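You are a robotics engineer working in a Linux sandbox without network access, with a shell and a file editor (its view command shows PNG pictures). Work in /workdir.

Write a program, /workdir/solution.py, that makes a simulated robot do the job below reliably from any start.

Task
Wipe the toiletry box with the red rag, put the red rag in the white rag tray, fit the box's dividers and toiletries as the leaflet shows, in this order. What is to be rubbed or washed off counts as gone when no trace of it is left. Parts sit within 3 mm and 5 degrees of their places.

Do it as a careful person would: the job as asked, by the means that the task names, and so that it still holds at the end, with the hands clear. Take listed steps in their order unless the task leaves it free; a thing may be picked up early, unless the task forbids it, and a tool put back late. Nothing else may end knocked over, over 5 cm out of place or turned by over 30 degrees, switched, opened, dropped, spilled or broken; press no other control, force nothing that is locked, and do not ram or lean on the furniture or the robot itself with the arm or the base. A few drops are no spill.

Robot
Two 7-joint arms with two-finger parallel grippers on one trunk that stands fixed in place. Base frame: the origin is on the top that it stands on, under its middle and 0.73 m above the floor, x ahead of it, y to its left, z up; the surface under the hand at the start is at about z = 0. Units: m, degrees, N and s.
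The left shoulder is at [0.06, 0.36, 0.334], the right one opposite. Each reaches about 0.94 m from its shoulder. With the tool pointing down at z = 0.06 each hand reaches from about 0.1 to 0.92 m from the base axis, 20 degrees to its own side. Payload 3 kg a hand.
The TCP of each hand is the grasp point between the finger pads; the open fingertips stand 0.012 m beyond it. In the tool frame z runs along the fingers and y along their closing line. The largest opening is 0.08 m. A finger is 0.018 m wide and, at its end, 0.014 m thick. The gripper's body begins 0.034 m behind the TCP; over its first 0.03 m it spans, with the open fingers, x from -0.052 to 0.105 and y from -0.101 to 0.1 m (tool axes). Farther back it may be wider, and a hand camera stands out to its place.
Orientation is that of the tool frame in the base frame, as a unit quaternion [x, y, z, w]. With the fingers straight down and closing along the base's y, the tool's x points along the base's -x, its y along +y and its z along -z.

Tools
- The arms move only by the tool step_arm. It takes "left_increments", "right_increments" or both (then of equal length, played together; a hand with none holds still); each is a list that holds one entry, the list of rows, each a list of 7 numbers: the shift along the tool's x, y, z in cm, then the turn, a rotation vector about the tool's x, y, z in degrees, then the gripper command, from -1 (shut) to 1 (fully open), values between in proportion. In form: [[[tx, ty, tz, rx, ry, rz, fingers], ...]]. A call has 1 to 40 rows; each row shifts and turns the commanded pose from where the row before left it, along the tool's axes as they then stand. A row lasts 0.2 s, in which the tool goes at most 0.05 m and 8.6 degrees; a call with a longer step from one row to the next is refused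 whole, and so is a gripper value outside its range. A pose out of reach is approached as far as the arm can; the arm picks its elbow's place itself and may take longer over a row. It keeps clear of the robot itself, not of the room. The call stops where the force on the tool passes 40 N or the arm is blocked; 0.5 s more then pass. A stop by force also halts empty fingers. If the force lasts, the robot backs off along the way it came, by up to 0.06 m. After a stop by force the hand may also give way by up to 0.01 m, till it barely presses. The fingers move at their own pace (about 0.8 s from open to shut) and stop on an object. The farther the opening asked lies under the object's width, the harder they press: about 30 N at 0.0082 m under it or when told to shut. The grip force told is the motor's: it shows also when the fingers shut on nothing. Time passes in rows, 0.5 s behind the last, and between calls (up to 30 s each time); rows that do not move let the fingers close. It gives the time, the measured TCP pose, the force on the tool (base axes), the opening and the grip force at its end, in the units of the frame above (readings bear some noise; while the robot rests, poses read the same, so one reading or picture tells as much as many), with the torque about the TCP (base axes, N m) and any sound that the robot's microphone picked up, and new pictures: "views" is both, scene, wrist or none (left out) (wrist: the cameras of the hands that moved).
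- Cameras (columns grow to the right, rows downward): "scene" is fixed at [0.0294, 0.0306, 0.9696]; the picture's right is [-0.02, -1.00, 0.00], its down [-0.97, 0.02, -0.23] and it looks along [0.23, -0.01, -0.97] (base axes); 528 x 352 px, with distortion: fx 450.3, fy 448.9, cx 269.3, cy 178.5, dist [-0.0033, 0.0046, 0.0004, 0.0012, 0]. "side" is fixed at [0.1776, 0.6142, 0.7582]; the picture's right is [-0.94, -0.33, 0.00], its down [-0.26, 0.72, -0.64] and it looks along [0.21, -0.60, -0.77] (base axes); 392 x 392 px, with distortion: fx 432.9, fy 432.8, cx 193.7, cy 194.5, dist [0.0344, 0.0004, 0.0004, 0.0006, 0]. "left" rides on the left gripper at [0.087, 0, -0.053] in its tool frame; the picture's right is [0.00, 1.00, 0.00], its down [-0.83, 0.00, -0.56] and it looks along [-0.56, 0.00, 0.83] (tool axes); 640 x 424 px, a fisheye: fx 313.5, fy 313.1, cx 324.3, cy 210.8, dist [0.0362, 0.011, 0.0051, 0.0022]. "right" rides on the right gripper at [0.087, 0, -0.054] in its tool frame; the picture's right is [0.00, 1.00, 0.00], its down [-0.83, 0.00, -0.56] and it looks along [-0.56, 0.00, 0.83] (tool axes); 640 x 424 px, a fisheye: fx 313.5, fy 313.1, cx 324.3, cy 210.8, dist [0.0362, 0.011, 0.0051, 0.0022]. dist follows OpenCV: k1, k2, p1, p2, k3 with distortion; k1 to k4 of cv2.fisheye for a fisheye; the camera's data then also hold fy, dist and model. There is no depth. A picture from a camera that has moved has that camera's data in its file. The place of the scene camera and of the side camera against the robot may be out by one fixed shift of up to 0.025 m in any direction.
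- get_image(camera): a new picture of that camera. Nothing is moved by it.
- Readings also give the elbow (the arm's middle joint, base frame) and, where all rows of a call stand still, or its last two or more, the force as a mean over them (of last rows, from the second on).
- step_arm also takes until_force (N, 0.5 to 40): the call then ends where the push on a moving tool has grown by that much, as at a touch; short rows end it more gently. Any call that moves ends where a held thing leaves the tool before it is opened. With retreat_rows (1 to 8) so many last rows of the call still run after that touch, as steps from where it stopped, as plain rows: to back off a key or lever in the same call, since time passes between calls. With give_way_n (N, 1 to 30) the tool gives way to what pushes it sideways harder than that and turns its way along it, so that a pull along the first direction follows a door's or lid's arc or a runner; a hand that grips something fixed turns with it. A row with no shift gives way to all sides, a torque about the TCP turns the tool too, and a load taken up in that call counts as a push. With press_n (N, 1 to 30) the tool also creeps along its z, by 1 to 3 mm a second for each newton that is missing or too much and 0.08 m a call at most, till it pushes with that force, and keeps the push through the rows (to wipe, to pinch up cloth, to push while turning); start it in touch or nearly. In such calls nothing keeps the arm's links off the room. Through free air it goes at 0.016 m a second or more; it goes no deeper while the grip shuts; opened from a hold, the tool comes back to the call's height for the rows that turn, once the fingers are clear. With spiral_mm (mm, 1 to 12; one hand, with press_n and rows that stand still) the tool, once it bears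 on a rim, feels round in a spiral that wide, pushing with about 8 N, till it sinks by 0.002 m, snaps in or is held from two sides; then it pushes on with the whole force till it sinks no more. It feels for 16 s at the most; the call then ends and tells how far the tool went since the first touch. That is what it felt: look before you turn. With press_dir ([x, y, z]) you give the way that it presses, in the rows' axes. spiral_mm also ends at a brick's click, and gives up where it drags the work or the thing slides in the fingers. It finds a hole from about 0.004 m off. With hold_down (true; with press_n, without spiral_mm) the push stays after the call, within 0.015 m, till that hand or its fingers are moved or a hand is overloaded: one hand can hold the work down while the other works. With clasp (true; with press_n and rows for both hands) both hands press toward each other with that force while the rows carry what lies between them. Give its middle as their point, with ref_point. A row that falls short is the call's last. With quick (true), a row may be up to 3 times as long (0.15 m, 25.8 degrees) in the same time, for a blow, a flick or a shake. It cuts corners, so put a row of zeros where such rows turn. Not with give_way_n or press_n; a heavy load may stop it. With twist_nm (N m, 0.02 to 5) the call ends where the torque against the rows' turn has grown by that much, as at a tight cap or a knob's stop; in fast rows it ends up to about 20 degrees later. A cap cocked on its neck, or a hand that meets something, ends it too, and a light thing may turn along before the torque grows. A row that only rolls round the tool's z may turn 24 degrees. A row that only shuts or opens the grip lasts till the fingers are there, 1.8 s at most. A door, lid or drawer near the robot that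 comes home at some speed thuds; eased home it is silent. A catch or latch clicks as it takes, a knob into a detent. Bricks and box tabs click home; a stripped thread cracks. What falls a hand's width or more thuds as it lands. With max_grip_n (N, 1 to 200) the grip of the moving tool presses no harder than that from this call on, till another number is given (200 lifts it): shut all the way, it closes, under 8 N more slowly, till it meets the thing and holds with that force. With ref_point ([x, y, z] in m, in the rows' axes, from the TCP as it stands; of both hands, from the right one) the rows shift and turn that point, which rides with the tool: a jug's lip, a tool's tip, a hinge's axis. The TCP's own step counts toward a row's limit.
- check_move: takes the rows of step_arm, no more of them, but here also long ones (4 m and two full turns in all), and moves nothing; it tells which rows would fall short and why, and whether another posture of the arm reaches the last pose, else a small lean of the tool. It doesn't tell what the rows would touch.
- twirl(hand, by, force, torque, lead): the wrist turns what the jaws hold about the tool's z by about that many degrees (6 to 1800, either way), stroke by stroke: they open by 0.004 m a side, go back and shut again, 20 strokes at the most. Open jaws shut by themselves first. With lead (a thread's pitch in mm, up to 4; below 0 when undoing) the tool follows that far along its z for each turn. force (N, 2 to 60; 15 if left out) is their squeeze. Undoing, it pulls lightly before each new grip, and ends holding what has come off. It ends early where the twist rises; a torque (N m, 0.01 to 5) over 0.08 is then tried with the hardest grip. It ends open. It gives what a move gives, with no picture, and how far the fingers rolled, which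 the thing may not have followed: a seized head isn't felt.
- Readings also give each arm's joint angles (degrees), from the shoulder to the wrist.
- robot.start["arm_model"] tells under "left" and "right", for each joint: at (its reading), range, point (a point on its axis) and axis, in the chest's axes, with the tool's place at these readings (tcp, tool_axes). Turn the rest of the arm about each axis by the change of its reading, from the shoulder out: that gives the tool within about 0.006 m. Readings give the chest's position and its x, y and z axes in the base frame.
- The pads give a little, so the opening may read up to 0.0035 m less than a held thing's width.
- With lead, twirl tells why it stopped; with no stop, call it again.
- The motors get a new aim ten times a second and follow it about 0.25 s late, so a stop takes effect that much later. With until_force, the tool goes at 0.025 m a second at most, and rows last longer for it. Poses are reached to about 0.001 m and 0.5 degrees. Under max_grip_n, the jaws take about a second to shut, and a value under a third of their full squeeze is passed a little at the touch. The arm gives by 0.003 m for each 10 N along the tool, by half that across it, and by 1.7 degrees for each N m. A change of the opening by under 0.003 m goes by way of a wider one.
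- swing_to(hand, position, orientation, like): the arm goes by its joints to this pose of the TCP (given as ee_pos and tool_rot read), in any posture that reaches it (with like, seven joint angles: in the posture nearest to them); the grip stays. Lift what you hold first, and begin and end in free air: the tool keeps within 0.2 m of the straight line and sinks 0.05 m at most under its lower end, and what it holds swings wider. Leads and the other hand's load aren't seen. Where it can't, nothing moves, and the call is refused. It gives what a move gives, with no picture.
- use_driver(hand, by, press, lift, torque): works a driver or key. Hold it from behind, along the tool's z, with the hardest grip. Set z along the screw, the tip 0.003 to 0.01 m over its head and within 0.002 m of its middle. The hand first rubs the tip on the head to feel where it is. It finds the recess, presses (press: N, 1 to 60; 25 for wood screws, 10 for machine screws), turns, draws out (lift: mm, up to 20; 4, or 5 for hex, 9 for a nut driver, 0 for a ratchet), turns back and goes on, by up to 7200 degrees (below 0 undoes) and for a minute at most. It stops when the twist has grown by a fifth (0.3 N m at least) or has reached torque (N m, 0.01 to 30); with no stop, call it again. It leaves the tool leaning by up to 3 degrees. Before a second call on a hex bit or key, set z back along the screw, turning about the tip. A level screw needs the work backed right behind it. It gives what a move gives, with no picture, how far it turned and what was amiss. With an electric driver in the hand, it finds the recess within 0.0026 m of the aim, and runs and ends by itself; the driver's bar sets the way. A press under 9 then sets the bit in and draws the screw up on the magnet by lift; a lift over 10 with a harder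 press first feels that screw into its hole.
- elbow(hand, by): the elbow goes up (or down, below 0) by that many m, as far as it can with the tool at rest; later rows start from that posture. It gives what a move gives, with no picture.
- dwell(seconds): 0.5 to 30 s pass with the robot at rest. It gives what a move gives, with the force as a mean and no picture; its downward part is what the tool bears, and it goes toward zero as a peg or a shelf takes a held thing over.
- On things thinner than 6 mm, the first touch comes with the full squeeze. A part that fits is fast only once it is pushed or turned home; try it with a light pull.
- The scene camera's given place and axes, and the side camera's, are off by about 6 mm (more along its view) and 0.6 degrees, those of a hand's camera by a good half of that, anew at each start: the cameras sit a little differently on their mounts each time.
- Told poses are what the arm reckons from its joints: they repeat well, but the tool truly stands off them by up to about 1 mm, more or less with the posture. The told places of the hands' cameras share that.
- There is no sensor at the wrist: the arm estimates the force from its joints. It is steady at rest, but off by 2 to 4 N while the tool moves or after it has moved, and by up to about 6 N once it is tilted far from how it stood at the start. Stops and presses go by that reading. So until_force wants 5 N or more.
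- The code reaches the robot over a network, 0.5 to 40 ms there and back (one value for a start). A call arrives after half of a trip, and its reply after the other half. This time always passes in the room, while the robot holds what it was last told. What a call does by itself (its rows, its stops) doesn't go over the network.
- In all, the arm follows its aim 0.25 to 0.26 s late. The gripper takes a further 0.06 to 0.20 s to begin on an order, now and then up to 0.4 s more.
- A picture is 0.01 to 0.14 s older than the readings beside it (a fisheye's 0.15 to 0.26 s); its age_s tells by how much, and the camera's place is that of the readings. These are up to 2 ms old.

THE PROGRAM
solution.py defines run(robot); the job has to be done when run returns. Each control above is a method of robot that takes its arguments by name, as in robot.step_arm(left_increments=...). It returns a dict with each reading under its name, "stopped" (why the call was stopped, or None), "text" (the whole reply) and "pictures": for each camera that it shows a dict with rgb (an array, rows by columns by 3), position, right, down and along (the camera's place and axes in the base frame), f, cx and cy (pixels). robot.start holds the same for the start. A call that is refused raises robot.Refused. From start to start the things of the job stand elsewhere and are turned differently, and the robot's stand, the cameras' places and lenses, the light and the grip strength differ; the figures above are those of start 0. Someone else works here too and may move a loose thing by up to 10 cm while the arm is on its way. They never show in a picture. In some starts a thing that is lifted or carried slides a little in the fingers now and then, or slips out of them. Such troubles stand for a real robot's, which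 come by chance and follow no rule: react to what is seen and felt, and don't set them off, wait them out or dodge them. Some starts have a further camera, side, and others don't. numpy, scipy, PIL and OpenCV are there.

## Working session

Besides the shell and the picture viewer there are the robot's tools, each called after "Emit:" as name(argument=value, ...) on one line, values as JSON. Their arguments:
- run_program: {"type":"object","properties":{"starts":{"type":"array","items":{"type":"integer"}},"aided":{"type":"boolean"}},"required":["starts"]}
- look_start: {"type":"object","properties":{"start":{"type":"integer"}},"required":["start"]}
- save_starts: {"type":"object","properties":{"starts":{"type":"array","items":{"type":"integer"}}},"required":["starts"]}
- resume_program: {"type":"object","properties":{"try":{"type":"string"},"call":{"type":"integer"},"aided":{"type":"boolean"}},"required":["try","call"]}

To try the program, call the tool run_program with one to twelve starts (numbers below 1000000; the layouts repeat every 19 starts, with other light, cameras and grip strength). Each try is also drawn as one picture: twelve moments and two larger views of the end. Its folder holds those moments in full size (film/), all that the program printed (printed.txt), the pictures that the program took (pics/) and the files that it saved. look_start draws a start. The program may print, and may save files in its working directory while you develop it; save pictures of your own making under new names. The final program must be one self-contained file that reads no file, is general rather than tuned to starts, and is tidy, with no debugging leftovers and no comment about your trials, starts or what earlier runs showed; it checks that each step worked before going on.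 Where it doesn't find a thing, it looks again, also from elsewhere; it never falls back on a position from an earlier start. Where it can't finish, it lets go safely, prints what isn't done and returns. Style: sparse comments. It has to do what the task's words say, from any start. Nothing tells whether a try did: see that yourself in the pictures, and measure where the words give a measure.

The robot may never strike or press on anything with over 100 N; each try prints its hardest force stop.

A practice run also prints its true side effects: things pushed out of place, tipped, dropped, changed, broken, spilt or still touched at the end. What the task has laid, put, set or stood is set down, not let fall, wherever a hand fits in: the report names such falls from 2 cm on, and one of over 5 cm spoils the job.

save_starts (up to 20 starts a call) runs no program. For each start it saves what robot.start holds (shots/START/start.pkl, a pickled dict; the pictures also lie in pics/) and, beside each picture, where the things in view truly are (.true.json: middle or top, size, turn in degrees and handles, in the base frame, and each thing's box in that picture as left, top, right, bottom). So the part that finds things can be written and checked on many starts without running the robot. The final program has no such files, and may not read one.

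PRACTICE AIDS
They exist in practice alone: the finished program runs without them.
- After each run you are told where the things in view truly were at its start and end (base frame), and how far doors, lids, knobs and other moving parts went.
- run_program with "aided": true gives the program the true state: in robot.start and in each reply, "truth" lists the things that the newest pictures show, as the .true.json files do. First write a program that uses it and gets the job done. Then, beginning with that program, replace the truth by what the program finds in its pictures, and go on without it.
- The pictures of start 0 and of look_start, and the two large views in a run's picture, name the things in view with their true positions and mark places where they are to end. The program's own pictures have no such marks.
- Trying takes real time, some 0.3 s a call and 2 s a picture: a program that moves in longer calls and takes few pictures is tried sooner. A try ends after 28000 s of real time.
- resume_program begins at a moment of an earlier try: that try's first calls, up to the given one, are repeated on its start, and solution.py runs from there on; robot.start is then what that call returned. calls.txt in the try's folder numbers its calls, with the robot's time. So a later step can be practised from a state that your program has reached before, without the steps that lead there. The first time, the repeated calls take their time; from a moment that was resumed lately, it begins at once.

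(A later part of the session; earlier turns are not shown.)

Emit:
run_program(starts=[1,2,3,5,6,8,9,10,13,16,17,18], aided=true)

```text
start 1: the program ran to its end; ended at 826 s after 477 calls; force stops 0; side effects: none; picture: runs/028_start1/film.png
truly, at the start (base frame, m): red rag middle [0.255, 0.312, 0.017], its own corners [[0.19, 0.368, 0.001], [0.195, 0.32, 0.001], [0.314, 0.228, 0.001], [0.308, 0.384, 0.016]], 43% lying open; toiletry box middle [0.203, 0.1, 0.04], turned 11.0 degrees; white rag tray top [0.385, 0.315, 0.004], turned -90.0 degrees; short divider middle [0.197, -0.045, 0.03], turned -9.0 degrees; short divider middle [0.191, -0.084, 0.03], turned -9.0 degrees; long divider middle [0.185, -0.124, 0.03], turned -9.0 degrees; toner bottle middle [0.357, -0.242, 0.069], turned -148.0 degrees; lotion bottle middle [0.43, -0.174, 0.055], turned -163.0 degrees; balm pot middle [0.061, -0.218, 0.034], turned 136.0 degrees; light switch rocker middle [0.685, 0.4, 0.463], turned to 7.0 degrees (shut -7.0, open 7.0); white rag tray middle [0.385, 0.315, 0.013], turned -90.0 degrees; toiletry leaflet middle [0.571, 0.152, 0.133], turned -90.0 degrees; ring peg middle [0.385, -0.32, 0.028], turned -90.0 degrees; ring peg middle [0.385, -0.36, 0.028], turned -90.0 degrees; ring peg middle [0.385, -0.4, 0.028], turned -90.0 degrees
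truly, at the end (base frame, m): red rag middle [0.255, 0.312, 0.017], its own corners [[0.19, 0.368, 0.001], [0.195, 0.32, 0.001], [0.314, 0.228, 0.001], [0.308, 0.384, 0.016]], 43% lying open; toiletry box middle [0.207, 0.103, 0.04], turned 11.0 degrees; white rag tray top [0.385, 0.315, 0.004], turned -90.0 degrees; short divider middle [0.24, 0.109, 0.028], turned -79.0 degrees; short divider middle [0.172, 0.097, 0.028], turned -79.0 degrees; long divider middle [0.206, 0.103, 0.028], turned 11.0 degrees; toner bottle middle [0.131, 0.122, 0.075], turned 101.0 degrees; lotion bottle middle [0.27, 0.149, 0.061], turned -77.0 degrees; balm pot middle [0.213, 0.07, 0.04], turned 132.0 degrees; low wall middle [0.24, -0.53, 0.049], turned 0.0 degrees; drawer knob middle [0.385, -0.56, 0.028], turned 90.0 degrees; light switch rocker middle [0.685, 0.4, 0.463], turned to 7.0 degrees (shut -7.0, open 7.0); low wall middle [0.24, -0.49, 0.049], turned 0.0 degrees; drawer knob middle [0.385, -0.513, 0.028], turned 90.0 degrees; upper divider middle [0.24, -0.41, 0.068], turned 0.0 degrees; low wall middle [0.24, -0.45, 0.049], turned 0.0 degrees
truly, parts that move: light switch rocker turns from -7 (shut) to 7 (open) degrees: 7 at the start, 7 to 7 on the way, 7 at the end
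LET GO long divider t176 [194.  11. 176.]
Trying again: the long divider slipped out
Trying again: no room for the hand at the long divider
stood up long divider t600
LET GO toner bottle t752 [246. -63. 189.]
Trying again: the toner bottle slipped out
clock 822, 90 pictures

start 2: the program ran to its end; ended at 459 s after 303 calls; force stops 0; side effects: none; picture: runs/028_start2/film.png
truly, at the start (base frame, m): red rag middle [0.306, 0.261, 0.017], its own corners [[0.24, 0.317, 0.001], [0.245, 0.27, 0.001], [0.367, 0.178, 0.001], [0.36, 0.331, 0.01]], 42% lying open; toiletry box middle [0.248, 0.027, 0.04], turned -167.0 degrees; white rag tray top [0.438, 0.26, 0.004], turned -90.0 degrees; short divider middle [0.329, -0.151, 0.03], turned -10.0 degrees; short divider middle [0.322, -0.19, 0.03], turned -10.0 degrees; long divider middle [0.315, -0.23, 0.03], turned -10.0 degrees; toner bottle middle [0.471, -0.172, 0.069], turned 147.0 degrees; lotion bottle middle [0.539, -0.286, 0.055], turned -116.0 degrees; balm pot middle [0.33, -0.317, 0.034], turned -3.0 degrees; toiletry leaflet middle [0.629, 0.03, 0.133], turned -90.0 degrees; ring peg middle [0.435, -0.37, 0.028], turned -90.0 degrees; tall side middle [0.29, -0.38, 0.081], turned 0.0 degrees; divider holder middle [0.322, -0.19, 0.01], turned -10.0 degrees; ring peg middle [0.435, -0.41, 0.028], turned -90.0 degrees; white rag tray middle [0.438, 0.26, 0.013], turned -90.0 degrees; tall side middle [0.29, -0.42, 0.081], turned 0.0 degrees
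truly, at the end (base frame, m): red rag middle [0.306, 0.261, 0.017], its own corners [[0.24, 0.317, 0.001], [0.245, 0.27, 0.001], [0.367, 0.178, 0.001], [0.36, 0.331, 0.01]], 42% lying open; toiletry box middle [0.248, 0.025, 0.04], turned -167.0 degrees; white rag tray top [0.438, 0.26, 0.004], turned -90.0 degrees; short divider middle [0.281, 0.033, 0.028], turned 103.0 degrees; short divider middle [0.182, -0.119, 0.003], turned 25.0 degrees; long divider middle [0.315, -0.229, 0.03], turned -10.0 degrees; toner bottle middle [0.323, 0.009, 0.075], turned -166.0 degrees; lotion bottle middle [0.186, -0.024, 0.061], turned 77.0 degrees; balm pot middle [0.24, 0.057, 0.04], turned -29.0 degrees; low wall middle [0.29, -0.58, 0.049], turned 0.0 degrees; low wall middle [0.29, -0.54, 0.049], turned 0.0 degrees; upper divider middle [0.29, -0.46, 0.068], turned 0.0 degrees; low wall middle [0.29, -0.5, 0.049], turned 0.0 degrees; tall side middle [0.29, -0.42, 0.081], turned 0.0 degrees; drawer knob middle [0.435, -0.563, 0.028], turned 90.0 degrees; drawer knob middle [0.435, -0.61, 0.028], turned 90.0 degrees
LET GO first short divider t89 [262. -61. 202.]
Trying again: the first short divider slipped out
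Trying again: no room for the hand at the first short divider
Trying again: no room for the hand at the first short divider
GAVE UP fit the first short divider too many tries
LET GO balm pot t272 [ 290. -153.  213.]
Trying again: the balm pot slipped out
clock 454, 59 pictures

start 3: the program ran to its end; ended at 620 s after 353 calls; force stops 0; side effects: none; picture: runs/028_start3/film.png
truly, at the start (base frame, m): red rag middle [0.305, 0.262, 0.016], its own corners [[0.239, 0.319, 0.001], [0.245, 0.27, 0.001], [0.367, 0.179, 0.001], [0.367, 0.322, 0.003]], 42% lying open; toiletry box middle [0.268, 0.056, 0.04], turned -92.0 degrees; white rag tray top [0.441, 0.318, 0.004], turned -87.0 degrees; short divider middle [0.356, -0.178, 0.03], turned 1.0 degrees; short divider middle [0.356, -0.218, 0.03], turned 1.0 degrees; long divider middle [0.357, -0.258, 0.03], turned 1.0 degrees; toner bottle middle [0.374, -0.097, 0.069], turned 11.0 degrees; lotion bottle middle [0.214, -0.315, 0.055], turned -128.0 degrees; balm pot middle [0.251, -0.111, 0.034], turned 14.0 degrees; toiletry leaflet middle [0.629, 0.03, 0.133], turned -90.0 degrees; white rag tray middle [0.441, 0.318, 0.013], turned -87.0 degrees; divider holder middle [0.356, -0.218, 0.01], turned 1.0 degrees; ring peg middle [0.435, -0.37, 0.028], turned -90.0 degrees; ring peg middle [0.435, -0.41, 0.028], turned -90.0 degrees; tall side middle [0.29, -0.38, 0.081], turned 0.0 degrees
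truly, at the end (base frame, m): red rag middle [0.305, 0.262, 0.016], its own corners [[0.239, 0.319, 0.001], [0.245, 0.27, 0.001], [0.367, 0.179, 0.001], [0.367, 0.322, 0.003]], 42% lying open; toiletry box middle [0.271, 0.056, 0.04], turned -91.0 degrees; white rag tray top [0.441, 0.318, 0.004], turned -87.0 degrees; short divider middle [0.272, 0.091, 0.028], turned 179.0 degrees; short divider middle [0.27, 0.022, 0.028], turned -1.0 degrees; long divider middle [0.271, 0.056, 0.028], turned 89.0 degrees; toner bottle middle [0.307, 0.125, 0.075], turned -1.0 degrees; lotion bottle middle [0.301, -0.015, 0.061], turned -25.0 degrees; balm pot middle [0.238, 0.056, 0.04], turned -139.0 degrees; low wall middle [0.29, -0.58, 0.049], turned 0.0 degrees; low wall middle [0.29, -0.54, 0.049], turned 0.0 degrees; upper divider middle [0.29, -0.46, 0.068], turned 0.0 degrees; low wall middle [0.29, -0.5, 0.049], turned 0.0 degrees; tall side middle [0.29, -0.42, 0.081], turned 0.0 degrees; drawer knob middle [0.435, -0.563, 0.028], turned 90.0 degrees; drawer knob middle [0.435, -0.61, 0.028], turned 90.0 degrees
LET GO second short divider t140 [ 333. -155.  267.]
Trying again: the second short divider slipped out
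stood up second short divider t218
LET GO balm pot t420 [242.  -5. 200.]
Trying again: the balm pot slipped out
stood up balm pot t466
clock 615, 60 pictures

start 5: the program ran to its end; ended at 691 s after 404 calls; force stops 0; side effects: none; picture: runs/028_start5/film.png
truly, at the start (base frame, m): red rag middle [0.305, 0.362, 0.017], its own corners [[0.24, 0.418, 0.001], [0.245, 0.37, 0.001], [0.364, 0.278, 0.001], [0.358, 0.434, 0.016]], 43% lying open; toiletry box middle [0.366, 0.135, 0.04], turned 21.0 degrees; white rag tray top [0.435, 0.365, 0.004], turned -90.0 degrees; short divider middle [0.358, -0.051, 0.03], turned -1.0 degrees; short divider middle [0.357, -0.091, 0.03], turned -1.0 degrees; long divider middle [0.356, -0.131, 0.03], turned -1.0 degrees; toner bottle middle [0.48, -0.026, 0.069], turned -172.0 degrees; lotion bottle middle [0.474, -0.203, 0.055], turned 100.0 degrees; balm pot middle [0.263, -0.19, 0.034], turned -92.0 degrees; toiletry leaflet middle [0.629, 0.13, 0.133], turned -90.0 degrees; white rag tray middle [0.435, 0.365, 0.013], turned -90.0 degrees; divider holder middle [0.357, -0.091, 0.01], turned -1.0 degrees; ring peg middle [0.435, -0.27, 0.028], turned -90.0 degrees; ring peg middle [0.435, -0.31, 0.028], turned -90.0 degrees; tall side middle [0.29, -0.28, 0.081], turned 0.0 degrees; ring peg middle [0.435, -0.35, 0.028], turned -90.0 degrees
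truly, at the end (base frame, m): red rag middle [0.305, 0.362, 0.017], its own corners [[0.24, 0.418, 0.001], [0.245, 0.37, 0.001], [0.364, 0.278, 0.001], [0.358, 0.434, 0.016]], 43% lying open; toiletry box middle [0.363, 0.136, 0.04], turned 21.0 degrees; white rag tray top [0.435, 0.365, 0.004], turned -90.0 degrees; short divider middle [0.395, 0.149, 0.028], turned -69.0 degrees; short divider middle [0.331, 0.124, 0.028], turned -69.0 degrees; long divider middle [0.363, 0.136, 0.028], turned 21.0 degrees; toner bottle middle [0.284, 0.143, 0.075], turned -70.0 degrees; lotion bottle middle [0.418, 0.193, 0.061], turned 173.0 degrees; balm pot middle [0.375, 0.106, 0.04], turned -87.0 degrees; low wall middle [0.29, -0.48, 0.049], turned 0.0 degrees; low wall middle [0.29, -0.44, 0.049], turned 0.0 degrees; drawer knob middle [0.435, -0.51, 0.028], turned 90.0 degrees; drawer knob middle [0.435, -0.463, 0.028], turned 90.0 degrees; low wall middle [0.29, -0.4, 0.049], turned 0.0 degrees; cubby base middle [0.382, -0.68, 0.009], turned -90.0 degrees; upper divider middle [0.29, -0.36, 0.068], turned 0.0 degrees
LET GO first short divider t75 [383.  68. 203.]
Trying again: the first short divider slipped out
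stood up first short divider t171
Trying again: the second short divider slid in the fingers
LET GO lotion bottle t500 [452. -54. 284.]
Trying again: the lotion bottle slipped out
stood up lotion bottle t594
clock 687, 67 pictures

start 6: the program ran to its end; ended at 1222 s after 551 calls; force stops 0; side effects: none; picture: runs/028_start6/film.png
truly, at the start (base frame, m): red rag middle [0.306, 0.364, 0.014], its own corners [[0.223, 0.403, 0.001], [0.245, 0.369, 0.001], [0.368, 0.279, 0.001], [0.385, 0.438, 0.001]], 47% lying open; toiletry box middle [0.224, 0.108, 0.04], turned 174.0 degrees; white rag tray top [0.468, 0.399, 0.004], turned -109.0 degrees; short divider middle [0.288, -0.021, 0.03], turned -4.0 degrees; short divider middle [0.285, -0.061, 0.03], turned -4.0 degrees; long divider middle [0.282, -0.101, 0.03], turned -4.0 degrees; toner bottle middle [0.181, -0.29, 0.069], turned 129.0 degrees; lotion bottle middle [0.41, 0.125, 0.055], turned 65.0 degrees; balm pot middle [0.233, -0.183, 0.034], turned 54.0 degrees; toiletry leaflet middle [0.57, 0.036, 0.133], turned -95.0 degrees; white rag tray middle [0.468, 0.399, 0.013], turned -109.0 degrees; ring peg middle [0.435, -0.27, 0.028], turned -90.0 degrees; ring peg middle [0.435, -0.31, 0.028], turned -90.0 degrees; divider holder middle [0.285, -0.061, 0.01], turned -4.0 degrees; ring peg middle [0.435, -0.35, 0.028], turned -90.0 degrees; tall side middle [0.29, -0.28, 0.081], turned 0.0 degrees
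truly, at the end (base frame, m): red rag middle [0.306, 0.364, 0.014], its own corners [[0.223, 0.403, 0.001], [0.245, 0.369, 0.001], [0.368, 0.279, 0.001], [0.385, 0.438, 0.001]], 47% lying open; toiletry box middle [0.224, 0.108, 0.04], turned 174.0 degrees; white rag tray top [0.468, 0.399, 0.004], turned -109.0 degrees; short divider middle [0.321, -0.042, 0.027], turned -12.0 degrees; short divider middle [0.301, -0.063, 0.03], turned -12.0 degrees; long divider middle [0.296, -0.101, 0.03], turned -12.0 degrees; toner bottle middle [0.291, 0.068, 0.075], turned 83.0 degrees; lotion bottle middle [0.15, 0.084, 0.061], turned 147.0 degrees; balm pot middle [0.227, 0.141, 0.04], turned 47.0 degrees; low wall middle [0.29, -0.48, 0.049], turned 0.0 degrees; low wall middle [0.29, -0.44, 0.049], turned 0.0 degrees; drawer knob middle [0.435, -0.51, 0.028], turned 90.0 degrees; drawer knob middle [0.435, -0.463, 0.028], turned 90.0 degrees; low wall middle [0.29, -0.4, 0.049], turned 0.0 degrees; cubby base middle [0.382, -0.68, 0.009], turned -90.0 degrees; upper divider middle [0.29, -0.36, 0.068], turned 0.0 degrees
Trying again: the first short divider slipped out
LET GO first short divider t118 [287. -20. 192.]
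Trying again: the first short divider slipped out
Trying again: no room for the hand at the first short divider
Trying again: no room for the hand at the first short divider
GAVE UP fit the first short divider too many tries
Trying again: no room for the hand at the second short divider
Trying again: no room for the hand at the second short divider
GAVE UP fit the second short divider too many tries
LET GO balm pot t1064 [ 233. -168.  168.]
Trying again: the balm pot slipped out
clock 1212, 114 pictures

start 8: the program ran to its end; ended at 377 s after 282 calls; force stops 0; side effects: none; picture: runs/028_start8/film.png
truly, at the start (base frame, m): red rag middle [0.305, 0.262, 0.017], its own corners [[0.24, 0.318, 0.001], [0.245, 0.27, 0.001], [0.364, 0.178, 0.001], [0.358, 0.334, 0.016]], 43% lying open; toiletry box middle [0.308, -0.008, 0.04], turned 180.0 degrees; white rag tray top [0.435, 0.265, 0.004], turned -90.0 degrees; short divider middle [0.346, -0.138, 0.03], turned 10.0 degrees; short divider middle [0.352, -0.177, 0.03], turned 10.0 degrees; long divider middle [0.359, -0.217, 0.03], turned 10.0 degrees; toner bottle middle [0.153, -0.164, 0.069], turned 39.0 degrees; lotion bottle middle [0.162, -0.245, 0.055], turned -120.0 degrees; balm pot middle [0.272, -0.311, 0.034], turned -77.0 degrees; ring peg middle [0.435, -0.37, 0.028], turned -90.0 degrees; toiletry leaflet middle [0.626, 0.003, 0.133], turned -89.0 degrees; ring peg middle [0.435, -0.41, 0.028], turned -90.0 degrees; divider holder middle [0.352, -0.177, 0.01], turned 10.0 degrees; white rag tray middle [0.435, 0.265, 0.013], turned -90.0 degrees; ring peg middle [0.435, -0.45, 0.028], turned -90.0 degrees; tall side middle [0.29, -0.38, 0.081], turned 0.0 degrees
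truly, at the end (base frame, m): red rag middle [0.305, 0.262, 0.017], its own corners [[0.24, 0.318, 0.001], [0.245, 0.27, 0.001], [0.364, 0.178, 0.001], [0.358, 0.334, 0.016]], 43% lying open; toiletry box middle [0.308, -0.009, 0.04], turned 180.0 degrees; white rag tray top [0.435, 0.265, 0.004], turned -90.0 degrees; short divider middle [0.314, -0.106, 0.013], turned 2.0 degrees; short divider middle [0.273, -0.009, 0.028], turned -90.0 degrees; long divider middle [0.359, -0.217, 0.03], turned 10.0 degrees; toner bottle middle [0.379, -0.042, 0.075], turned 0.0 degrees; lotion bottle middle [0.162, -0.245, 0.055], turned -120.0 degrees; balm pot middle [0.23, -0.171, 0.023], turned -77.0 degrees; low wall middle [0.29, -0.58, 0.049], turned 0.0 degrees; low wall middle [0.29, -0.54, 0.049], turned 0.0 degrees; upper divider middle [0.29, -0.46, 0.068], turned 0.0 degrees; low wall middle [0.29, -0.5, 0.049], turned 0.0 degrees; tall side middle [0.29, -0.42, 0.081], turned 0.0 degrees; drawer knob middle [0.435, -0.563, 0.028], turned 90.0 degrees; drawer knob middle [0.435, -0.61, 0.028], turned 90.0 degrees
LET GO second short divider t129 [344. -88. 215.]
Trying again: the second short divider slipped out
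Trying again: no room for the hand at the second short divider
Trying again: no room for the hand at the second short divider
GAVE UP fit the second short divider too many tries
LET GO balm pot t187 [ 291. -120.  268.]
Trying again: the balm pot slipped out
Trying again: the hand met something at the balm pot
Trying again: no clear way for the arm
Trying again: no clear way for the arm
Trying again: no clear way for the arm
GAVE UP fit the balm pot too many tries
Trying again: no clear way for the arm
Trying again: no clear way for the arm
Trying again: no clear way for the arm
GAVE UP fit the lotion bottle too many tries
Trying again: no clear way for the arm
Trying again: no clear way for the arm
clock 372, 53 pictures

start 9: the program ran to its end; ended at 710 s after 422 calls; force stops 1, the hardest at 40 N; side effects: none; picture: runs/028_start9/film.png
truly, at the start (base frame, m): red rag middle [0.305, 0.362, 0.017], its own corners [[0.24, 0.418, 0.001], [0.245, 0.37, 0.001], [0.364, 0.278, 0.001], [0.358, 0.434, 0.016]], 43% lying open; toiletry box middle [0.28, 0.119, 0.04], turned -90.0 degrees; white rag tray top [0.435, 0.365, 0.004], turned -90.0 degrees; short divider middle [0.224, -0.056, 0.03], turned -26.0 degrees; short divider middle [0.206, -0.092, 0.03], turned -26.0 degrees; long divider middle [0.189, -0.128, 0.03], turned -26.0 degrees; toner bottle middle [0.362, -0.208, 0.069], turned 10.0 degrees; lotion bottle middle [0.524, -0.155, 0.055], turned -6.0 degrees; balm pot middle [0.373, -0.097, 0.034], turned -45.0 degrees; toiletry leaflet middle [0.624, 0.123, 0.133], turned -88.0 degrees; white rag tray middle [0.435, 0.365, 0.013], turned -90.0 degrees; ring peg middle [0.435, -0.27, 0.028], turned -90.0 degrees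; ring peg middle [0.435, -0.31, 0.028], turned -90.0 degrees
truly, at the end (base frame, m): red rag middle [0.305, 0.362, 0.017], its own corners [[0.24, 0.418, 0.001], [0.245, 0.37, 0.001], [0.364, 0.278, 0.001], [0.358, 0.434, 0.016]], 43% lying open; toiletry box middle [0.28, 0.118, 0.04], turned -90.0 degrees; white rag tray top [0.435, 0.365, 0.004], turned -90.0 degrees; short divider middle [0.28, 0.083, 0.028], turned -180.0 degrees; short divider middle [0.28, 0.152, 0.028], turned -180.0 degrees; long divider middle [0.28, 0.118, 0.028], turned -90.0 degrees; toner bottle middle [0.313, 0.188, 0.075], turned 0.0 degrees; lotion bottle middle [0.314, 0.049, 0.061], turned -51.0 degrees; balm pot middle [0.247, 0.117, 0.04], turned -7.0 degrees; low wall middle [0.29, -0.48, 0.049], turned 0.0 degrees; low wall middle [0.29, -0.44, 0.049], turned 0.0 degrees; drawer knob middle [0.435, -0.51, 0.028], turned 90.0 degrees; drawer knob middle [0.435, -0.463, 0.028], turned 90.0 degrees; low wall middle [0.29, -0.4, 0.049], turned 0.0 degrees; cubby base middle [0.382, -0.68, 0.009], turned -90.0 degrees; upper divider middle [0.29, -0.36, 0.068], turned 0.0 degrees
LET GO long divider t197 [206. -83. 170.]
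Trying again: the long divider slipped out
stood up long divider t270
LET GO balm pot t467 [338. -38. 197.]
Trying again: the balm pot slipped out
stood up balm pot t570
LET GO toner bottle t656 [ 361. -205.  251.]
Trying again: the toner bottle slipped out
clock 705, 70 pictures

start 10: the program ran to its end; ended at 450 s after 303 calls; force stops 0; side effects: none; picture: runs/028_start10/film.png
truly, at the start (base frame, m): red rag middle [0.305, 0.362, 0.017], its own corners [[0.24, 0.418, 0.001], [0.245, 0.37, 0.001], [0.364, 0.278, 0.001], [0.357, 0.434, 0.016]], 43% lying open; toiletry box middle [0.255, 0.161, 0.04], turned 12.0 degrees; white rag tray top [0.435, 0.365, 0.004], turned -90.0 degrees; short divider middle [0.29, -0.016, 0.03], turned 1.0 degrees; short divider middle [0.291, -0.056, 0.03], turned 1.0 degrees; long divider middle [0.292, -0.096, 0.03], turned 1.0 degrees; toner bottle middle [0.418, -0.198, 0.069], turned 139.0 degrees; lotion bottle middle [0.38, 0.027, 0.055], turned -83.0 degrees; balm pot middle [0.156, -0.159, 0.034], turned 148.0 degrees; toiletry leaflet middle [0.628, 0.09, 0.133], turned -90.0 degrees; white rag tray middle [0.435, 0.365, 0.013], turned -90.0 degrees; address label middle [0.28, 0.8, 0.075], turned -90.0 degrees; label feeder middle [0.306, 0.8, 0.038], turned -90.0 degrees; ring peg middle [0.435, -0.27, 0.028], turned -90.0 degrees
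truly, at the end (base frame, m): red rag middle [0.305, 0.362, 0.017], its own corners [[0.24, 0.418, 0.001], [0.245, 0.37, 0.001], [0.364, 0.278, 0.001], [0.357, 0.434, 0.016]], 43% lying open; toiletry box middle [0.253, 0.163, 0.04], turned 11.0 degrees; white rag tray top [0.435, 0.365, 0.004], turned -90.0 degrees; short divider middle [0.22, 0.156, 0.028], turned 101.0 degrees; short divider middle [0.287, 0.17, 0.028], turned -79.0 degrees; long divider middle [0.254, 0.163, 0.028], turned 11.0 degrees; toner bottle middle [0.177, 0.18, 0.075], turned -169.0 degrees; lotion bottle middle [0.316, 0.21, 0.061], turned 73.0 degrees; balm pot middle [0.26, 0.131, 0.04], turned 159.0 degrees; low wall middle [0.29, -0.48, 0.049], turned 0.0 degrees; low wall middle [0.29, -0.44, 0.049], turned 0.0 degrees; drawer knob middle [0.435, -0.51, 0.028], turned 90.0 degrees; drawer knob middle [0.435, -0.463, 0.028], turned 90.0 degrees; low wall middle [0.29, -0.4, 0.049], turned 0.0 degrees; cubby base middle [0.382, -0.68, 0.009], turned -90.0 degrees; upper divider middle [0.29, -0.36, 0.068], turned 0.0 degrees
LET GO long divider t182 [291. -96. 201.]
Trying again: the long divider slipped out
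LET GO lotion bottle t348 [330. 166. 219.]
Trying again: the lotion bottle slipped out
clock 445, 55 pictures

start 13: the program ran to its end; ended at 383 s after 262 calls; force stops 0; side effects: none; picture: runs/028_start13/film.png
truly, at the start (base frame, m): red rag middle [0.305, 0.262, 0.017], its own corners [[0.24, 0.318, 0.001], [0.245, 0.27, 0.001], [0.364, 0.178, 0.001], [0.358, 0.334, 0.016]], 43% lying open; toiletry box middle [0.214, 0.042, 0.04], turned -138.0 degrees; white rag tray top [0.435, 0.265, 0.004], turned -90.0 degrees; short divider middle [0.297, -0.142, 0.03], turned 0.0 degrees; short divider middle [0.297, -0.182, 0.03], turned 0.0 degrees; long divider middle [0.296, -0.222, 0.03], turned 0.0 degrees; toner bottle middle [0.485, -0.057, 0.069], turned -109.0 degrees; lotion bottle middle [0.504, -0.311, 0.055], turned -163.0 degrees; balm pot middle [0.408, -0.281, 0.034], turned -10.0 degrees; light switch rocker middle [0.735, 0.35, 0.463], turned to 7.0 degrees (shut -7.0, open 7.0); white rag tray middle [0.435, 0.265, 0.013], turned -90.0 degrees; toiletry leaflet middle [0.627, 0.049, 0.133], turned -89.0 degrees; ring peg middle [0.435, -0.37, 0.028], turned -90.0 degrees; ring peg middle [0.435, -0.41, 0.028], turned -90.0 degrees; tall side middle [0.29, -0.38, 0.081], turned 0.0 degrees; divider holder middle [0.297, -0.182, 0.01], turned 0.0 degrees
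truly, at the end (base frame, m): red rag middle [0.305, 0.262, 0.017], its own corners [[0.24, 0.318, 0.001], [0.245, 0.27, 0.001], [0.364, 0.178, 0.001], [0.358, 0.334, 0.016]], 43% lying open; toiletry box middle [0.214, 0.042, 0.04], turned -138.0 degrees; white rag tray top [0.435, 0.265, 0.004], turned -90.0 degrees; short divider middle [0.297, -0.14, 0.03], turned 0.0 degrees; short divider middle [0.289, -0.158, 0.026], turned 0.0 degrees; long divider middle [0.296, -0.222, 0.03], turned 0.0 degrees; toner bottle middle [0.287, 0.065, 0.075], turned -138.0 degrees; lotion bottle middle [0.183, -0.029, 0.061], turned -121.0 degrees; balm pot middle [0.191, 0.067, 0.04], turned 145.0 degrees; low wall middle [0.29, -0.58, 0.049], turned 0.0 degrees; low wall middle [0.29, -0.54, 0.049], turned 0.0 degrees; upper divider middle [0.29, -0.46, 0.068], turned 0.0 degrees; low wall middle [0.29, -0.5, 0.049], turned 0.0 degrees; tall side middle [0.29, -0.42, 0.081], turned 0.0 degrees; drawer knob middle [0.435, -0.563, 0.028], turned 90.0 degrees; drawer knob middle [0.435, -0.61, 0.028], turned 90.0 degrees
truly, parts that move: light switch rocker turns from -7 (shut) to 7 (open) degrees: 7 at the start, 7 to 7 on the way, 7 at the end
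LET GO first short divider t64 [ 278. -151.  203.]
Trying again: the first short divider slipped out
Trying again: no room for the hand at the first short divider
Trying again: no room for the hand at the first short divider
GAVE UP fit the first short divider too many tries
Trying again: no room for the hand at the second short divider
Trying again: no room for the hand at the second short divider
GAVE UP fit the second short divider too many tries
LET GO balm pot t168 [ 433. -197.  152.]
Trying again: the balm pot slipped out
stood up balm pot t278
clock 377, 48 pictures

start 16: the program ran to its end; ended at 565 s after 327 calls; force stops 0; side effects: none; picture: runs/028_start16/film.png
truly, at the start (base frame, m): red rag middle [0.305, 0.262, 0.017], its own corners [[0.24, 0.318, 0.001], [0.245, 0.27, 0.001], [0.364, 0.178, 0.001], [0.358, 0.334, 0.016]], 43% lying open; toiletry box middle [0.258, 0.046, 0.04], turned -96.0 degrees; white rag tray top [0.435, 0.265, 0.004], turned -90.0 degrees; short divider middle [0.35, -0.14, 0.03], turned -24.0 degrees; short divider middle [0.334, -0.177, 0.03], turned -24.0 degrees; long divider middle [0.318, -0.213, 0.03], turned -24.0 degrees; toner bottle middle [0.414, -0.041, 0.069], turned -22.0 degrees; lotion bottle middle [0.463, -0.29, 0.055], turned 54.0 degrees; balm pot middle [0.334, -0.314, 0.034], turned -97.0 degrees; ring peg middle [0.435, -0.37, 0.028], turned -90.0 degrees; divider holder middle [0.334, -0.177, 0.01], turned -24.0 degrees; toiletry leaflet middle [0.629, 0.03, 0.133], turned -90.0 degrees; ring peg middle [0.435, -0.41, 0.028], turned -90.0 degrees; tall side middle [0.29, -0.38, 0.081], turned 0.0 degrees; white rag tray middle [0.435, 0.265, 0.013], turned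 -90.0 degrees; ring peg middle [0.435, -0.45, 0.028], turned -90.0 degrees
truly, at the end (base frame, m): red rag middle [0.305, 0.262, 0.017], its own corners [[0.24, 0.318, 0.001], [0.245, 0.27, 0.001], [0.364, 0.178, 0.001], [0.358, 0.334, 0.016]], 43% lying open; toiletry box middle [0.259, 0.047, 0.04], turned -97.0 degrees; white rag tray top [0.435, 0.265, 0.004], turned -90.0 degrees; short divider middle [0.255, 0.013, 0.028], turned -7.0 degrees; short divider middle [0.263, 0.081, 0.028], turned 174.0 degrees; long divider middle [0.259, 0.047, 0.028], turned -97.0 degrees; toner bottle middle [0.301, 0.113, 0.075], turned -97.0 degrees; lotion bottle middle [0.284, -0.026, 0.061], turned 39.0 degrees; balm pot middle [0.225, 0.051, 0.04], turned 106.0 degrees; low wall middle [0.29, -0.58, 0.049], turned 0.0 degrees; low wall middle [0.29, -0.54, 0.049], turned 0.0 degrees; upper divider middle [0.29, -0.46, 0.068], turned 0.0 degrees; low wall middle [0.29, -0.5, 0.049], turned 0.0 degrees; tall side middle [0.29, -0.42, 0.081], turned 0.0 degrees; drawer knob middle [0.435, -0.563, 0.028], turned 90.0 degrees; drawer knob middle [0.435, -0.61, 0.028], turned 90.0 degrees
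LET GO long divider t204 [291. -99. 225.]
Trying again: the long divider slipped out
stood up long divider t283
LET GO lotion bottle t441 [297. -45. 228.]
Trying again: the lotion bottle slipped out
stood up lotion bottle t486
clock 561, 56 pictures

start 17: the program ran to its end; ended at 1562 s after 848 calls; force stops 3, the hardest at 40 N; side effects: none; picture: runs/028_start17/film.png
truly, at the start (base frame, m): red rag middle [0.255, 0.362, 0.017], its own corners [[0.19, 0.418, 0.001], [0.195, 0.37, 0.001], [0.314, 0.278, 0.001], [0.308, 0.434, 0.016]], 43% lying open; toiletry box middle [0.235, 0.121, 0.04], turned -87.0 degrees; white rag tray top [0.385, 0.365, 0.004], turned -90.0 degrees; short divider middle [0.13, -0.038, 0.03], turned -1.0 degrees; short divider middle [0.129, -0.078, 0.03], turned -1.0 degrees; long divider middle [0.129, -0.118, 0.03], turned -1.0 degrees; toner bottle middle [0.372, 0.101, 0.069], turned -130.0 degrees; lotion bottle middle [0.287, -0.077, 0.055], turned -106.0 degrees; balm pot middle [0.457, -0.174, 0.034], turned 133.0 degrees; toiletry leaflet middle [0.573, 0.106, 0.133], turned -88.0 degrees; white rag tray middle [0.385, 0.365, 0.013], turned -90.0 degrees
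truly, at the end (base frame, m): red rag middle [0.255, 0.362, 0.017], its own corners [[0.19, 0.418, 0.001], [0.195, 0.37, 0.001], [0.314, 0.278, 0.001], [0.308, 0.434, 0.016]], 43% lying open; toiletry box middle [0.239, 0.119, 0.04], turned -88.0 degrees; white rag tray top [0.385, 0.365, 0.004], turned -90.0 degrees; short divider middle [0.238, 0.153, 0.028], turned -178.0 degrees; short divider middle [0.24, 0.084, 0.028], turned -178.0 degrees; long divider middle [0.239, 0.119, 0.028], turned 92.0 degrees; toner bottle middle [0.27, 0.19, 0.075], turned -179.0 degrees; lotion bottle middle [0.275, 0.05, 0.061], turned -149.0 degrees; balm pot middle [0.206, 0.118, 0.04], turned 136.0 degrees; drawer knob middle [0.385, -0.51, 0.028], turned 90.0 degrees; low wall middle [0.24, -0.48, 0.049], turned 0.0 degrees; drawer knob middle [0.385, -0.463, 0.028], turned 90.0 degrees; low wall middle [0.24, -0.44, 0.049], turned 0.0 degrees; cubby base middle [0.332, -0.68, 0.009], turned -90.0 degrees; cubby leaflet middle [0.569, -0.48, 0.133], turned -90.0 degrees; low wall middle [0.24, -0.4, 0.049], turned 0.0 degrees
LET GO first short divider t65 [137. -65. 206.]
Trying again: the first short divider slipped out
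Trying again: no room for the hand at the first short divider
Trying again: the first short divider slipped out
LET GO long divider t1194 [337.  -6. 258.]
Trying again: the long divider slipped out
Trying again: the long divider slipped out
Trying again: the fingers did not get the long divider
stood up long divider t1366
LET GO balm pot t1458 [ 427. -139.  175.]
Trying again: the balm pot slipped out
clock 1557, 155 pictures

start 18: the program ran to its end; ended at 513 s after 325 calls; force stops 0; side effects: none; picture: runs/028_start18/film.png
truly, at the start (base frame, m): red rag middle [0.305, 0.361, 0.017], its own corners [[0.24, 0.418, 0.001], [0.245, 0.37, 0.001], [0.367, 0.28, 0.001], [0.36, 0.43, 0.009]], 42% lying open; toiletry box middle [0.329, 0.133, 0.04], turned -8.0 degrees; white rag tray top [0.441, 0.355, 0.004], turned -88.0 degrees; short divider middle [0.263, -0.024, 0.03], turned -11.0 degrees; short divider middle [0.255, -0.063, 0.03], turned -11.0 degrees; long divider middle [0.248, -0.102, 0.03], turned -11.0 degrees; toner bottle middle [0.413, -0.02, 0.069], turned -114.0 degrees; lotion bottle middle [0.366, -0.19, 0.055], turned 169.0 degrees; balm pot middle [0.165, -0.196, 0.034], turned 119.0 degrees; toiletry leaflet middle [0.629, 0.127, 0.133], turned -91.0 degrees; white rag tray middle [0.441, 0.355, 0.013], turned -88.0 degrees; ring peg middle [0.435, -0.27, 0.028], turned -90.0 degrees; ring peg middle [0.435, -0.31, 0.028], turned -90.0 degrees; ring peg middle [0.435, -0.35, 0.028], turned -90.0 degrees; address label middle [0.28, 0.8, 0.075], turned -90.0 degrees
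truly, at the end (base frame, m): red rag middle [0.305, 0.361, 0.017], its own corners [[0.24, 0.418, 0.001], [0.245, 0.37, 0.001], [0.367, 0.28, 0.001], [0.36, 0.43, 0.009]], 42% lying open; toiletry box middle [0.332, 0.134, 0.04], turned -7.0 degrees; white rag tray top [0.441, 0.355, 0.004], turned -88.0 degrees; short divider middle [0.366, 0.129, 0.028], turned -97.0 degrees; short divider middle [0.297, 0.138, 0.028], turned -97.0 degrees; long divider middle [0.332, 0.134, 0.028], turned -7.0 degrees; toner bottle middle [0.267, 0.175, 0.075], turned -97.0 degrees; lotion bottle middle [0.406, 0.157, 0.061], turned -138.0 degrees; balm pot middle [0.328, 0.1, 0.04], turned -129.0 degrees; low wall middle [0.29, -0.48, 0.049], turned 0.0 degrees; low wall middle [0.29, -0.44, 0.049], turned 0.0 degrees; drawer knob middle [0.435, -0.51, 0.028], turned 90.0 degrees; drawer knob middle [0.435, -0.463, 0.028], turned 90.0 degrees; low wall middle [0.29, -0.4, 0.049], turned 0.0 degrees; cubby base middle [0.382, -0.68, 0.009], turned -90.0 degrees; upper divider middle [0.29, -0.36, 0.068], turned 0.0 degrees
LET GO second short divider t125 [266. -17. 202.]
Trying again: the second short divider slipped out
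stood up second short divider t224
LET GO lotion bottle t411 [ 372. -141.  284.]
Trying again: the lotion bottle slipped out
clock 508, 57 pictures
```

```bash
cd /workdir; for s in 2 8; do echo "#### $s"; awk '/LETGO/{f=1} f' runs/028_start$s/trace.txt | cut -c1-190 | head -75; done
```

```text
#### 2
LETGO first short divider
PRINT Trying again: the first short divider slipped out
t93 snap 13 look_at<view left [250.  -35.6 207.8] [-64.3  34.    0. ] w79.4 
t95 snap 14 look_at<view left [ 241.7 -156.3  206.9] [-64.3  34.    0. ] w79.4 
t97 snap 15 look_at<view left [ 350.3 -104.5  206.9] [-64.3  34.    0. ] w79.4 
     confirm toiletry box   -> True err [-0.2 -0.6 -0.1] yaw 0.6 tilt 0/0
     locate toiletry box   -> True err [-0.2 -0.6 -0.1] yaw 0.6 tilt 0/0
     locate_fallen first short divider   -> True err [ 0.5 -0.1  6.3] yaw 0.2 tilt 77/64 at [ 273. -108.   13.]
     examine first short divider  -> True 
=== stand up first short divider
t106 snap 16 look_at<look_around left [ 412.1 -178.1  236.8] [-64.3  34.    0. ] w79.4 
t109 snap 17 look_at<look_around left [ 282.3 -168.1  236.9] [-64.3  34.    0. ] w79.4 
   check left [  0.28  -0.17   0.24 -64.32  34.     0.  ] [  0.2   -0.18   0.24 -64.32  34.     0.  ] left hand would fall short: row 2, 3, 4 (row 2: the arm would meet the other arm; short 
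   check left [  0.28  -0.17   0.24 -64.32  34.     0.  ] [  0.2   -0.18   0.24 -64.32  34.     0.  ] left hand would fall short: row 2, 3, 4 (row 2: the arm would meet the other arm; short 
   check left [  0.28  -0.17   0.24 -64.32  34.     0.  ] [  0.2   -0.18   0.24 -64.32  34.     0.  ] left hand would fall short: row 2, 3, 4 (row 2: the arm would meet the other arm; short 
   check left [  0.28  -0.17   0.24 -64.32  34.     0.  ] [  0.2   -0.18   0.24 -64.32  34.     0.  ] left hand would fall short: row 7, 8, 9 (row 7: the arm would meet the other arm; short 
   check left [  0.28  -0.17   0.24 -64.32  34.     0.  ] [  0.2   -0.18   0.24 -64.32  34.     0.  ] left hand would fall short: row 7, 8, 9 (row 7: the arm would meet the other arm; short 
   check left [  0.28  -0.17   0.24 -64.32  34.     0.  ] [  0.2   -0.18   0.24 -64.32  34.     0.  ] left hand would fall short: row 7, 8, 9 (row 7: the arm would meet the other arm; short 
t112 snap 18 look_at<look_around left [ 219.6 -164.   237.1] [-34.3  34.    0. ] w79.4 
     look_around first short divider ->  
t125   play left 2 {'until_force': 8} [ 272.  -107.9   41.4] F [-1.1  0.   0.6] w0.0 
t128   play left 8 {'until_force': 5} [ 273.1 -108.6   27.2] F [-0.4 -1.   0.7] w0.0 stopped in row 8 (left hand): the force on the tool changed by as much as was asked; the c
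t131   play left 16 {'press_n': 5, 'until_force': 18} [ 194.4 -101.9   20.3] F [2.4 0.4 5.8] w0.0 
t137 snap 19 look_at<view left [184.6 -75.  207.5] [-73.9  34.    0. ] w79.4 
   check left [  0.18  -0.08   0.21 -73.94  34.     0.  ] [  0.17  -0.18   0.21 -43.94  34.     0.  ] left hand would fall short: row 3, 4, 5 (row 3: the arm would meet the other arm; short 
   check left [  0.18  -0.08   0.21 -73.94  34.     0.  ] [  0.17  -0.18   0.21 -43.94  34.     0.  ] left hand would fall short: row 2, 3, 4, 5 (row 2: the arm would meet the other arm; sho
   check left [  0.18  -0.08   0.21 -73.94  34.     0.  ] [  0.17  -0.18   0.21 -43.94  34.     0.  ] left hand would fall short: row 2, 3, 4, 5 (row 2: the arm would meet the other arm; sho
   check left [  0.18  -0.08   0.21 -73.94  34.     0.  ] [  0.17  -0.18   0.21 -43.94  34.     0.  ] left hand would fall short: row 8, 9, 10 (row 8: the arm would meet the other arm; short
   check left [  0.18  -0.08   0.21 -73.94  34.     0.  ] [  0.17  -0.18   0.21 -43.94  34.     0.  ] left hand would fall short: row 8, 9, 10 (row 8: the arm would meet the other arm; short
   check left [  0.18  -0.08   0.21 -73.94  34.     0.  ] [  0.17  -0.18   0.21 -43.94  34.     0.  ] left hand would fall short: row 8, 9, 10 (row 8: the arm would meet the other arm; short
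t140 snap 20 look_at<view left [ 186.  -162.2  207.5] [-13.9  34.    0. ] w79.4 
t143 snap 21 look_at<view left [ 271.9 -158.3  207.2] [-73.9  34.    0. ] w79.4 
     confirm toiletry box   -> True err [-0.5 -0.4  0. ] yaw 0.6 tilt 0/0
     locate toiletry box   -> True err [-0.5 -0.4  0. ] yaw 0.6 tilt 0/0
     locate_fallen first short divider   -> True err [ 1.  -0.5  0. ] yaw -0.1 tilt 90/90 at [ 218. -103.    3.]
     examine first short divider  -> True 
     drag first short divider    -> True 
t157   play left 2 {'until_force': 8} [ 217.8 -103.6   25.6] F [ 0.1 -0.4  0.1] w0.0 
t159   play left 8 {'until_force': 5} [ 217.8 -103.6   19.9] F [-0.8 -0.2 -0.2] w0.0 stopped in row 5 (left hand): the force on the tool changed by as much as was asked; the c
t161   play left 9 {'press_n': 5, 'until_force': 18} [ 181.7 -120.    20.1] F [0.2 0.1 3.9] w0.0 
t166 snap 22 look_at<view left [174.9 -93.6 207.5] [-75.8  34.    0. ] w80.0 
t169 snap 23 look_at<view left [ 171.8 -180.5  207. ] [-15.8  34.    0. ] w80.0 
t173 snap 24 look_at<view left [ 259.4 -180.   207.2] [-75.8  34.    0. ] w80.0 
     confirm toiletry box   -> True err [-0.7 -0.5 -0. ] yaw 0.6 tilt 0/0
     locate toiletry box   -> True err [-0.7 -0.5 -0. ] yaw 0.6 tilt 0/0
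     locate_fallen first short divider   -> True err [42.9 79.9 31.8] yaw -11.3 tilt 90/180 at [225. -39.  35.]
     examine first short divider  -> True 
     drag first short divider    -> True 
PRINT Trying again: no room for the hand at the first short divider
=== stand up first short divider
t182 snap 25 look_at<look_around left [ 364.7 -129.7  238. ] [-75.8  34.    0. ] w80.0 
t184 snap 26 look_at<look_around left [ 235.2 -119.   236.3] [-75.8  34.    0. ] w80.0 
   check left [  0.24  -0.12   0.24 -75.78  34.     0.  ] [  0.16  -0.13   0.24 -75.78  34.     0.  ] left hand would fall short: row 2, 3, 4 (row 2: the arm would meet the other arm; short 
   check left [  0.24  -0.12   0.24 -75.78  34.     0.  ] [  0.16  -0.13   0.24 -75.78  34.     0.  ] left hand would fall short: row 2, 3, 4 (row 2: the arm would meet the other arm; short 
   check left [  0.24  -0.12   0.24 -75.78  34.     0.  ] [  0.16  -0.13   0.24 -75.78  34.     0.  ] left hand would fall short: row 2, 3, 4 (row 2: the arm would meet the other arm; short 
   check left [  0.24  -0.12   0.24 -75.78  34.     0.  ] [  0.16  -0.13   0.24 -75.78  34.     0.  ] left hand would fall short: row 7, 8, 9 (row 7: the arm would meet the other arm; short 
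   check left [  0.24  -0.12   0.24 -75.78  34.     0.  ] [  0.16  -0.13   0.24 -75.78  34.     0.  ] left hand would fall short: row 7, 8, 9 (row 7: the arm would meet the other arm; short 
   check left [  0.24  -0.12   0.24 -75.78  34.     0.  ] [  0.16  -0.13   0.24 -75.78  34.     0.  ] left hand would fall short: row 7, 8, 9 (row 7: the arm would meet the other arm; short 
t187 snap 27 look_at<look_around left [ 174.1 -119.1  236.6] [-45.8  34.    0. ] w80.0 
     look_around first short divider ->  
PRINT Trying again: no room for the hand at the first short divider
GAVE UP fit the first short divider too many tries
===== second short divider
     park  ->  left [-13.6 -27.7  -7.6 139.9  -5.9  82.3  -8.3]
t196 snap 28 look_at<view right [ 369.2 -158.7  207.2] [-9.7 34.   0. ] w80.0 
     confirm second short divider   -> True err [ 0.6 -0.2  0.1] yaw -0.4 tilt 0/0
     locate second short divider   -> True err [ 0.6 -0.2  0.1] yaw -0.4 tilt 0/0
     confirm first short divider  -> False err [42.9 79.9 31.8] yaw -11.3 tilt 90/180
     locate first short divider   -> False err [42.9 79.9 31.8] yaw -11.3 tilt 90/180
     confirm long divider   -> True err [ 0.1 -0.3 -0.7] yaw -0.4 tilt 0/0
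     locate long divider   -> True err [ 0.1 -0.3 -0.7] yaw -0.4 tilt 0/0
     confirm balm pot   -> True err [-0.2 -1.   0.6] yaw -0.0 tilt 0/0
     locate balm pot   -> True err [-0.2 -1.   0.6] yaw -0.0 tilt 0/0
t199 snap 29 pick<fit right [ 330.7 -151.1   81.6] [-10.4  10.   -0. ] w23.7 
     confirm second short divider  -> True err [ 0.7  0.4 -0.3] yaw 0.1 tilt 0/0
#### 8
LETGO second short divider
PRINT Trying again: the second short divider slipped out
t132 snap 16 look_at<view left [328.4 -63.2 207.6] [-57.7  34.    0. ] w79.5 
t134 snap 17 look_at<view left [ 332.7 -185.4  207. ] [-57.7  34.    0. ] w79.5 
t137 snap 18 look_at<view left [ 436.4 -119.8  207.2] [-57.7  34.    0. ] w79.5 
     confirm toiletry box   -> True err [ 0.   0.3 -0.4] yaw 0.1 tilt 0/0
     locate toiletry box   -> True err [ 0.   0.3 -0.4] yaw 0.1 tilt 0/0
     locate_fallen second short divider   -> True err [ 4.  14.7  9. ] yaw -1.9 tilt 59/180 at [318. -91.  22.]
     examine second short divider  -> True 
=== stand up second short divider
t146 snap 19 look_at<look_around left [ 460.7 -161.4  247.8] [-57.7  22.    0. ] w79.5 
t148 snap 20 look_at<look_around left [ 340.9 -166.7  237.3] [-57.7  34.    0. ] w79.5 
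t150 snap 21 look_at<look_around left [ 260.  -176.4  237.6] [-57.7  34.    0. ] w79.5 
     look_around second short divider ->  
PRINT Trying again: no room for the hand at the second short divider
=== stand up second short divider
t157 snap 22 look_at<look_around left [ 461.1 -162.1  247.2] [-57.7  22.    0. ] w79.5 
t159 snap 23 look_at<look_around left [ 339.9 -166.5  238.1] [-57.7  34.    0. ] w79.5 
t161 snap 24 look_at<look_around left [ 260.7 -177.   236.9] [-57.7  34.    0. ] w79.5 
     look_around second short divider ->  
PRINT Trying again: no room for the hand at the second short divider
GAVE UP fit the second short divider too many tries
===== balm pot
t171 snap 25 look_at<view left [ 293.5 -275.6  207.8] [60. 34.  0.] w79.5 
     confirm balm pot   -> True err [-0.4 -1.2  0.4] yaw -0.0 tilt 0/0
     locate balm pot   -> True err [-0.4 -1.2  0.4] yaw -0.0 tilt 0/0
     confirm lotion bottle   -> True err [-0.9  0.2  0. ] yaw -0.0 tilt 0/0
     locate lotion bottle   -> True err [-0.9  0.2  0. ] yaw -0.0 tilt 0/0
     confirm toner bottle   -> True err [-0.1 -0.2 -0.1] yaw -1.2 tilt 0/0
     locate toner bottle   -> True err [-0.1 -0.2 -0.1] yaw -1.2 tilt 0/0
t174 snap 26 pick<fit left [ 271.6 -311.7   97.7] [60. 44. -0.] w63.6 
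     confirm balm pot  -> True err [-0.1 -0.4 -0.4] yaw -0.0 tilt 0/0
     grasp balm pot left [ 272. -311.   64.] [60. 44.  0.] grip [ 0.  0. 64.] [ 0. 44.  0.] w 0.046
t176   play left 1 {'until_force': 12} [ 272.1 -311.4   63.8] F [-0.5 -0.9  1.2] w63.6 
     width 44.8 F [-2.6  0.6  0.6]
t185   play left 16 {} [ 291.5 -119.8  268.5] F [-2.4 -1.7 -0.4] w58.8  heard: thud
LETGO balm pot
PRINT Trying again: the balm pot slipped out
t191 snap 27 look_at<view left [279.3 -94.9 207.6] [-64.3  34.    0. ] w79.8 
t193 snap 28 look_at<view left [ 270.2 -214.8  207.6] [-64.3  34.    0. ] w79.8 
t195 snap 29 look_at<view left [ 378.9 -162.7  207.3] [-64.3  34.    0. ] w79.8 
     confirm toiletry box   -> True err [-0.1  0.1 -0.2] yaw 0.1 tilt 0/0
     locate toiletry box   -> True err [-0.1  0.1 -0.2] yaw 0.1 tilt 0/0
     confirm second short divider    -> False err [ 4.  14.7  9. ] yaw -1.9 tilt 59/180
     locate_fallen second short divider   -> True err [220.2  84.1  74.3] yaw -30.9 tilt 0/43 at [493.  75. 102.]
     confirm lotion bottle    -> True err [ 0.1  0.  -0.9] yaw -0.0 tilt 0/0
     confirm toner bottle    -> True err [ 0.7 -0.2 -1.4] yaw -1.6 tilt 0/0
     locate_fallen balm pot   -> True err [-0.2 -0.3  0.2] yaw -0.0 tilt 89/90 at [ 230. -171.   23.]
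     examine balm pot  -> True 
=== stand up balm pot
t208 snap 30 look_at<look_around left [ 401.9 -232.6  247.9] [-64.3  22.    0. ] w79.8 
t210 snap 31 look_at<look_around left [ 281.7 -241.1  237.2] [-64.3  34.    0. ] w79.8 
t212 snap 32 look_at<look_around left [ 217.7 -237.3  237. ] [-34.3  34.    0. ] w79.8 
     look_around balm pot ->  
t222 snap 33 look_at<view left [ 186.6 -139.1  206.7] [37.4 34.   0. ] w79.8 
     confirm toner bottle   -> True err [-0.   0.1 -1. ] yaw -0.0 tilt 0/0
     locate toner bottle   -> True err [-0.   0.1 -1. ] yaw -0.0 tilt 0/0
     confirm balm pot  -> True err [-1.3  0.1 -0.4] yaw -0.0 tilt 89/90
     locate balm pot   -> True err [-1.3  0.1 -0.4] yaw -0.0 tilt 89/90
     confirm lotion bottle   -> True err [-0.4  0.3 -1.1] yaw -0.0 tilt 0/0
     locate lotion bottle   -> True err [-0.4  0.3 -1.1] yaw -0.0 tilt 0/0
t224 snap 34 pick<set_aside left [ 157.5 -160.3  167.1] [39. 44.  0.] w52.6 
     confirm toner bottle  -> True err [ 0.  -0.2 -0.5] yaw -1.6 tilt 0/0
     grasp toner bottle left [ 157. -161.   88.] [37. 44.  0.] grip [ 6.  0. 88.] [ 0. 44.  0.] w 0.035
t227   play left 1 {'until_force': 12} [ 157.  -161.4   86.9] F [-2.1 -2.2  1.4] w52.6 
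     width 35.0 F [-1.9 -0.7  1.1]
t240   play left 1 {'until_force': 8} [284.6 143.9  91.5] F [-2.3 -1.4  0.2] w35.0 
t242   play left 4 {'until_force': 6} [285.1 143.2  87.1] F [-1.6 -1.2  0.6] w35.0 stopped in row 4 (left hand): the force on the tool changed by as much as was asked; the c
     set_aside toner bottle -> True 
t248 snap 35 look_at<view left [ 269.1 -162.1  208.1] [13. 34.  0.] w79.8 
     confirm balm pot  -> True err [-0.9  0.2 -1.1] yaw 0.0 tilt 89/90
     locate balm pot   -> True err [-0.9  0.2 -1.1] yaw 0.0 tilt 89/90
     confirm lotion bottle   -> True err [-0.6  0.4 -1.1] yaw -0.0 tilt 0/0
     locate lotion bottle   -> True err [-0.6  0.4 -1.1] yaw -0.0 tilt 0/0
     grasp balm pot left [ 203. -177.   22.] [13. -0.  4.] grip [ 0.  0. 60.] [ 0. 90.  0.] w 0.046
```

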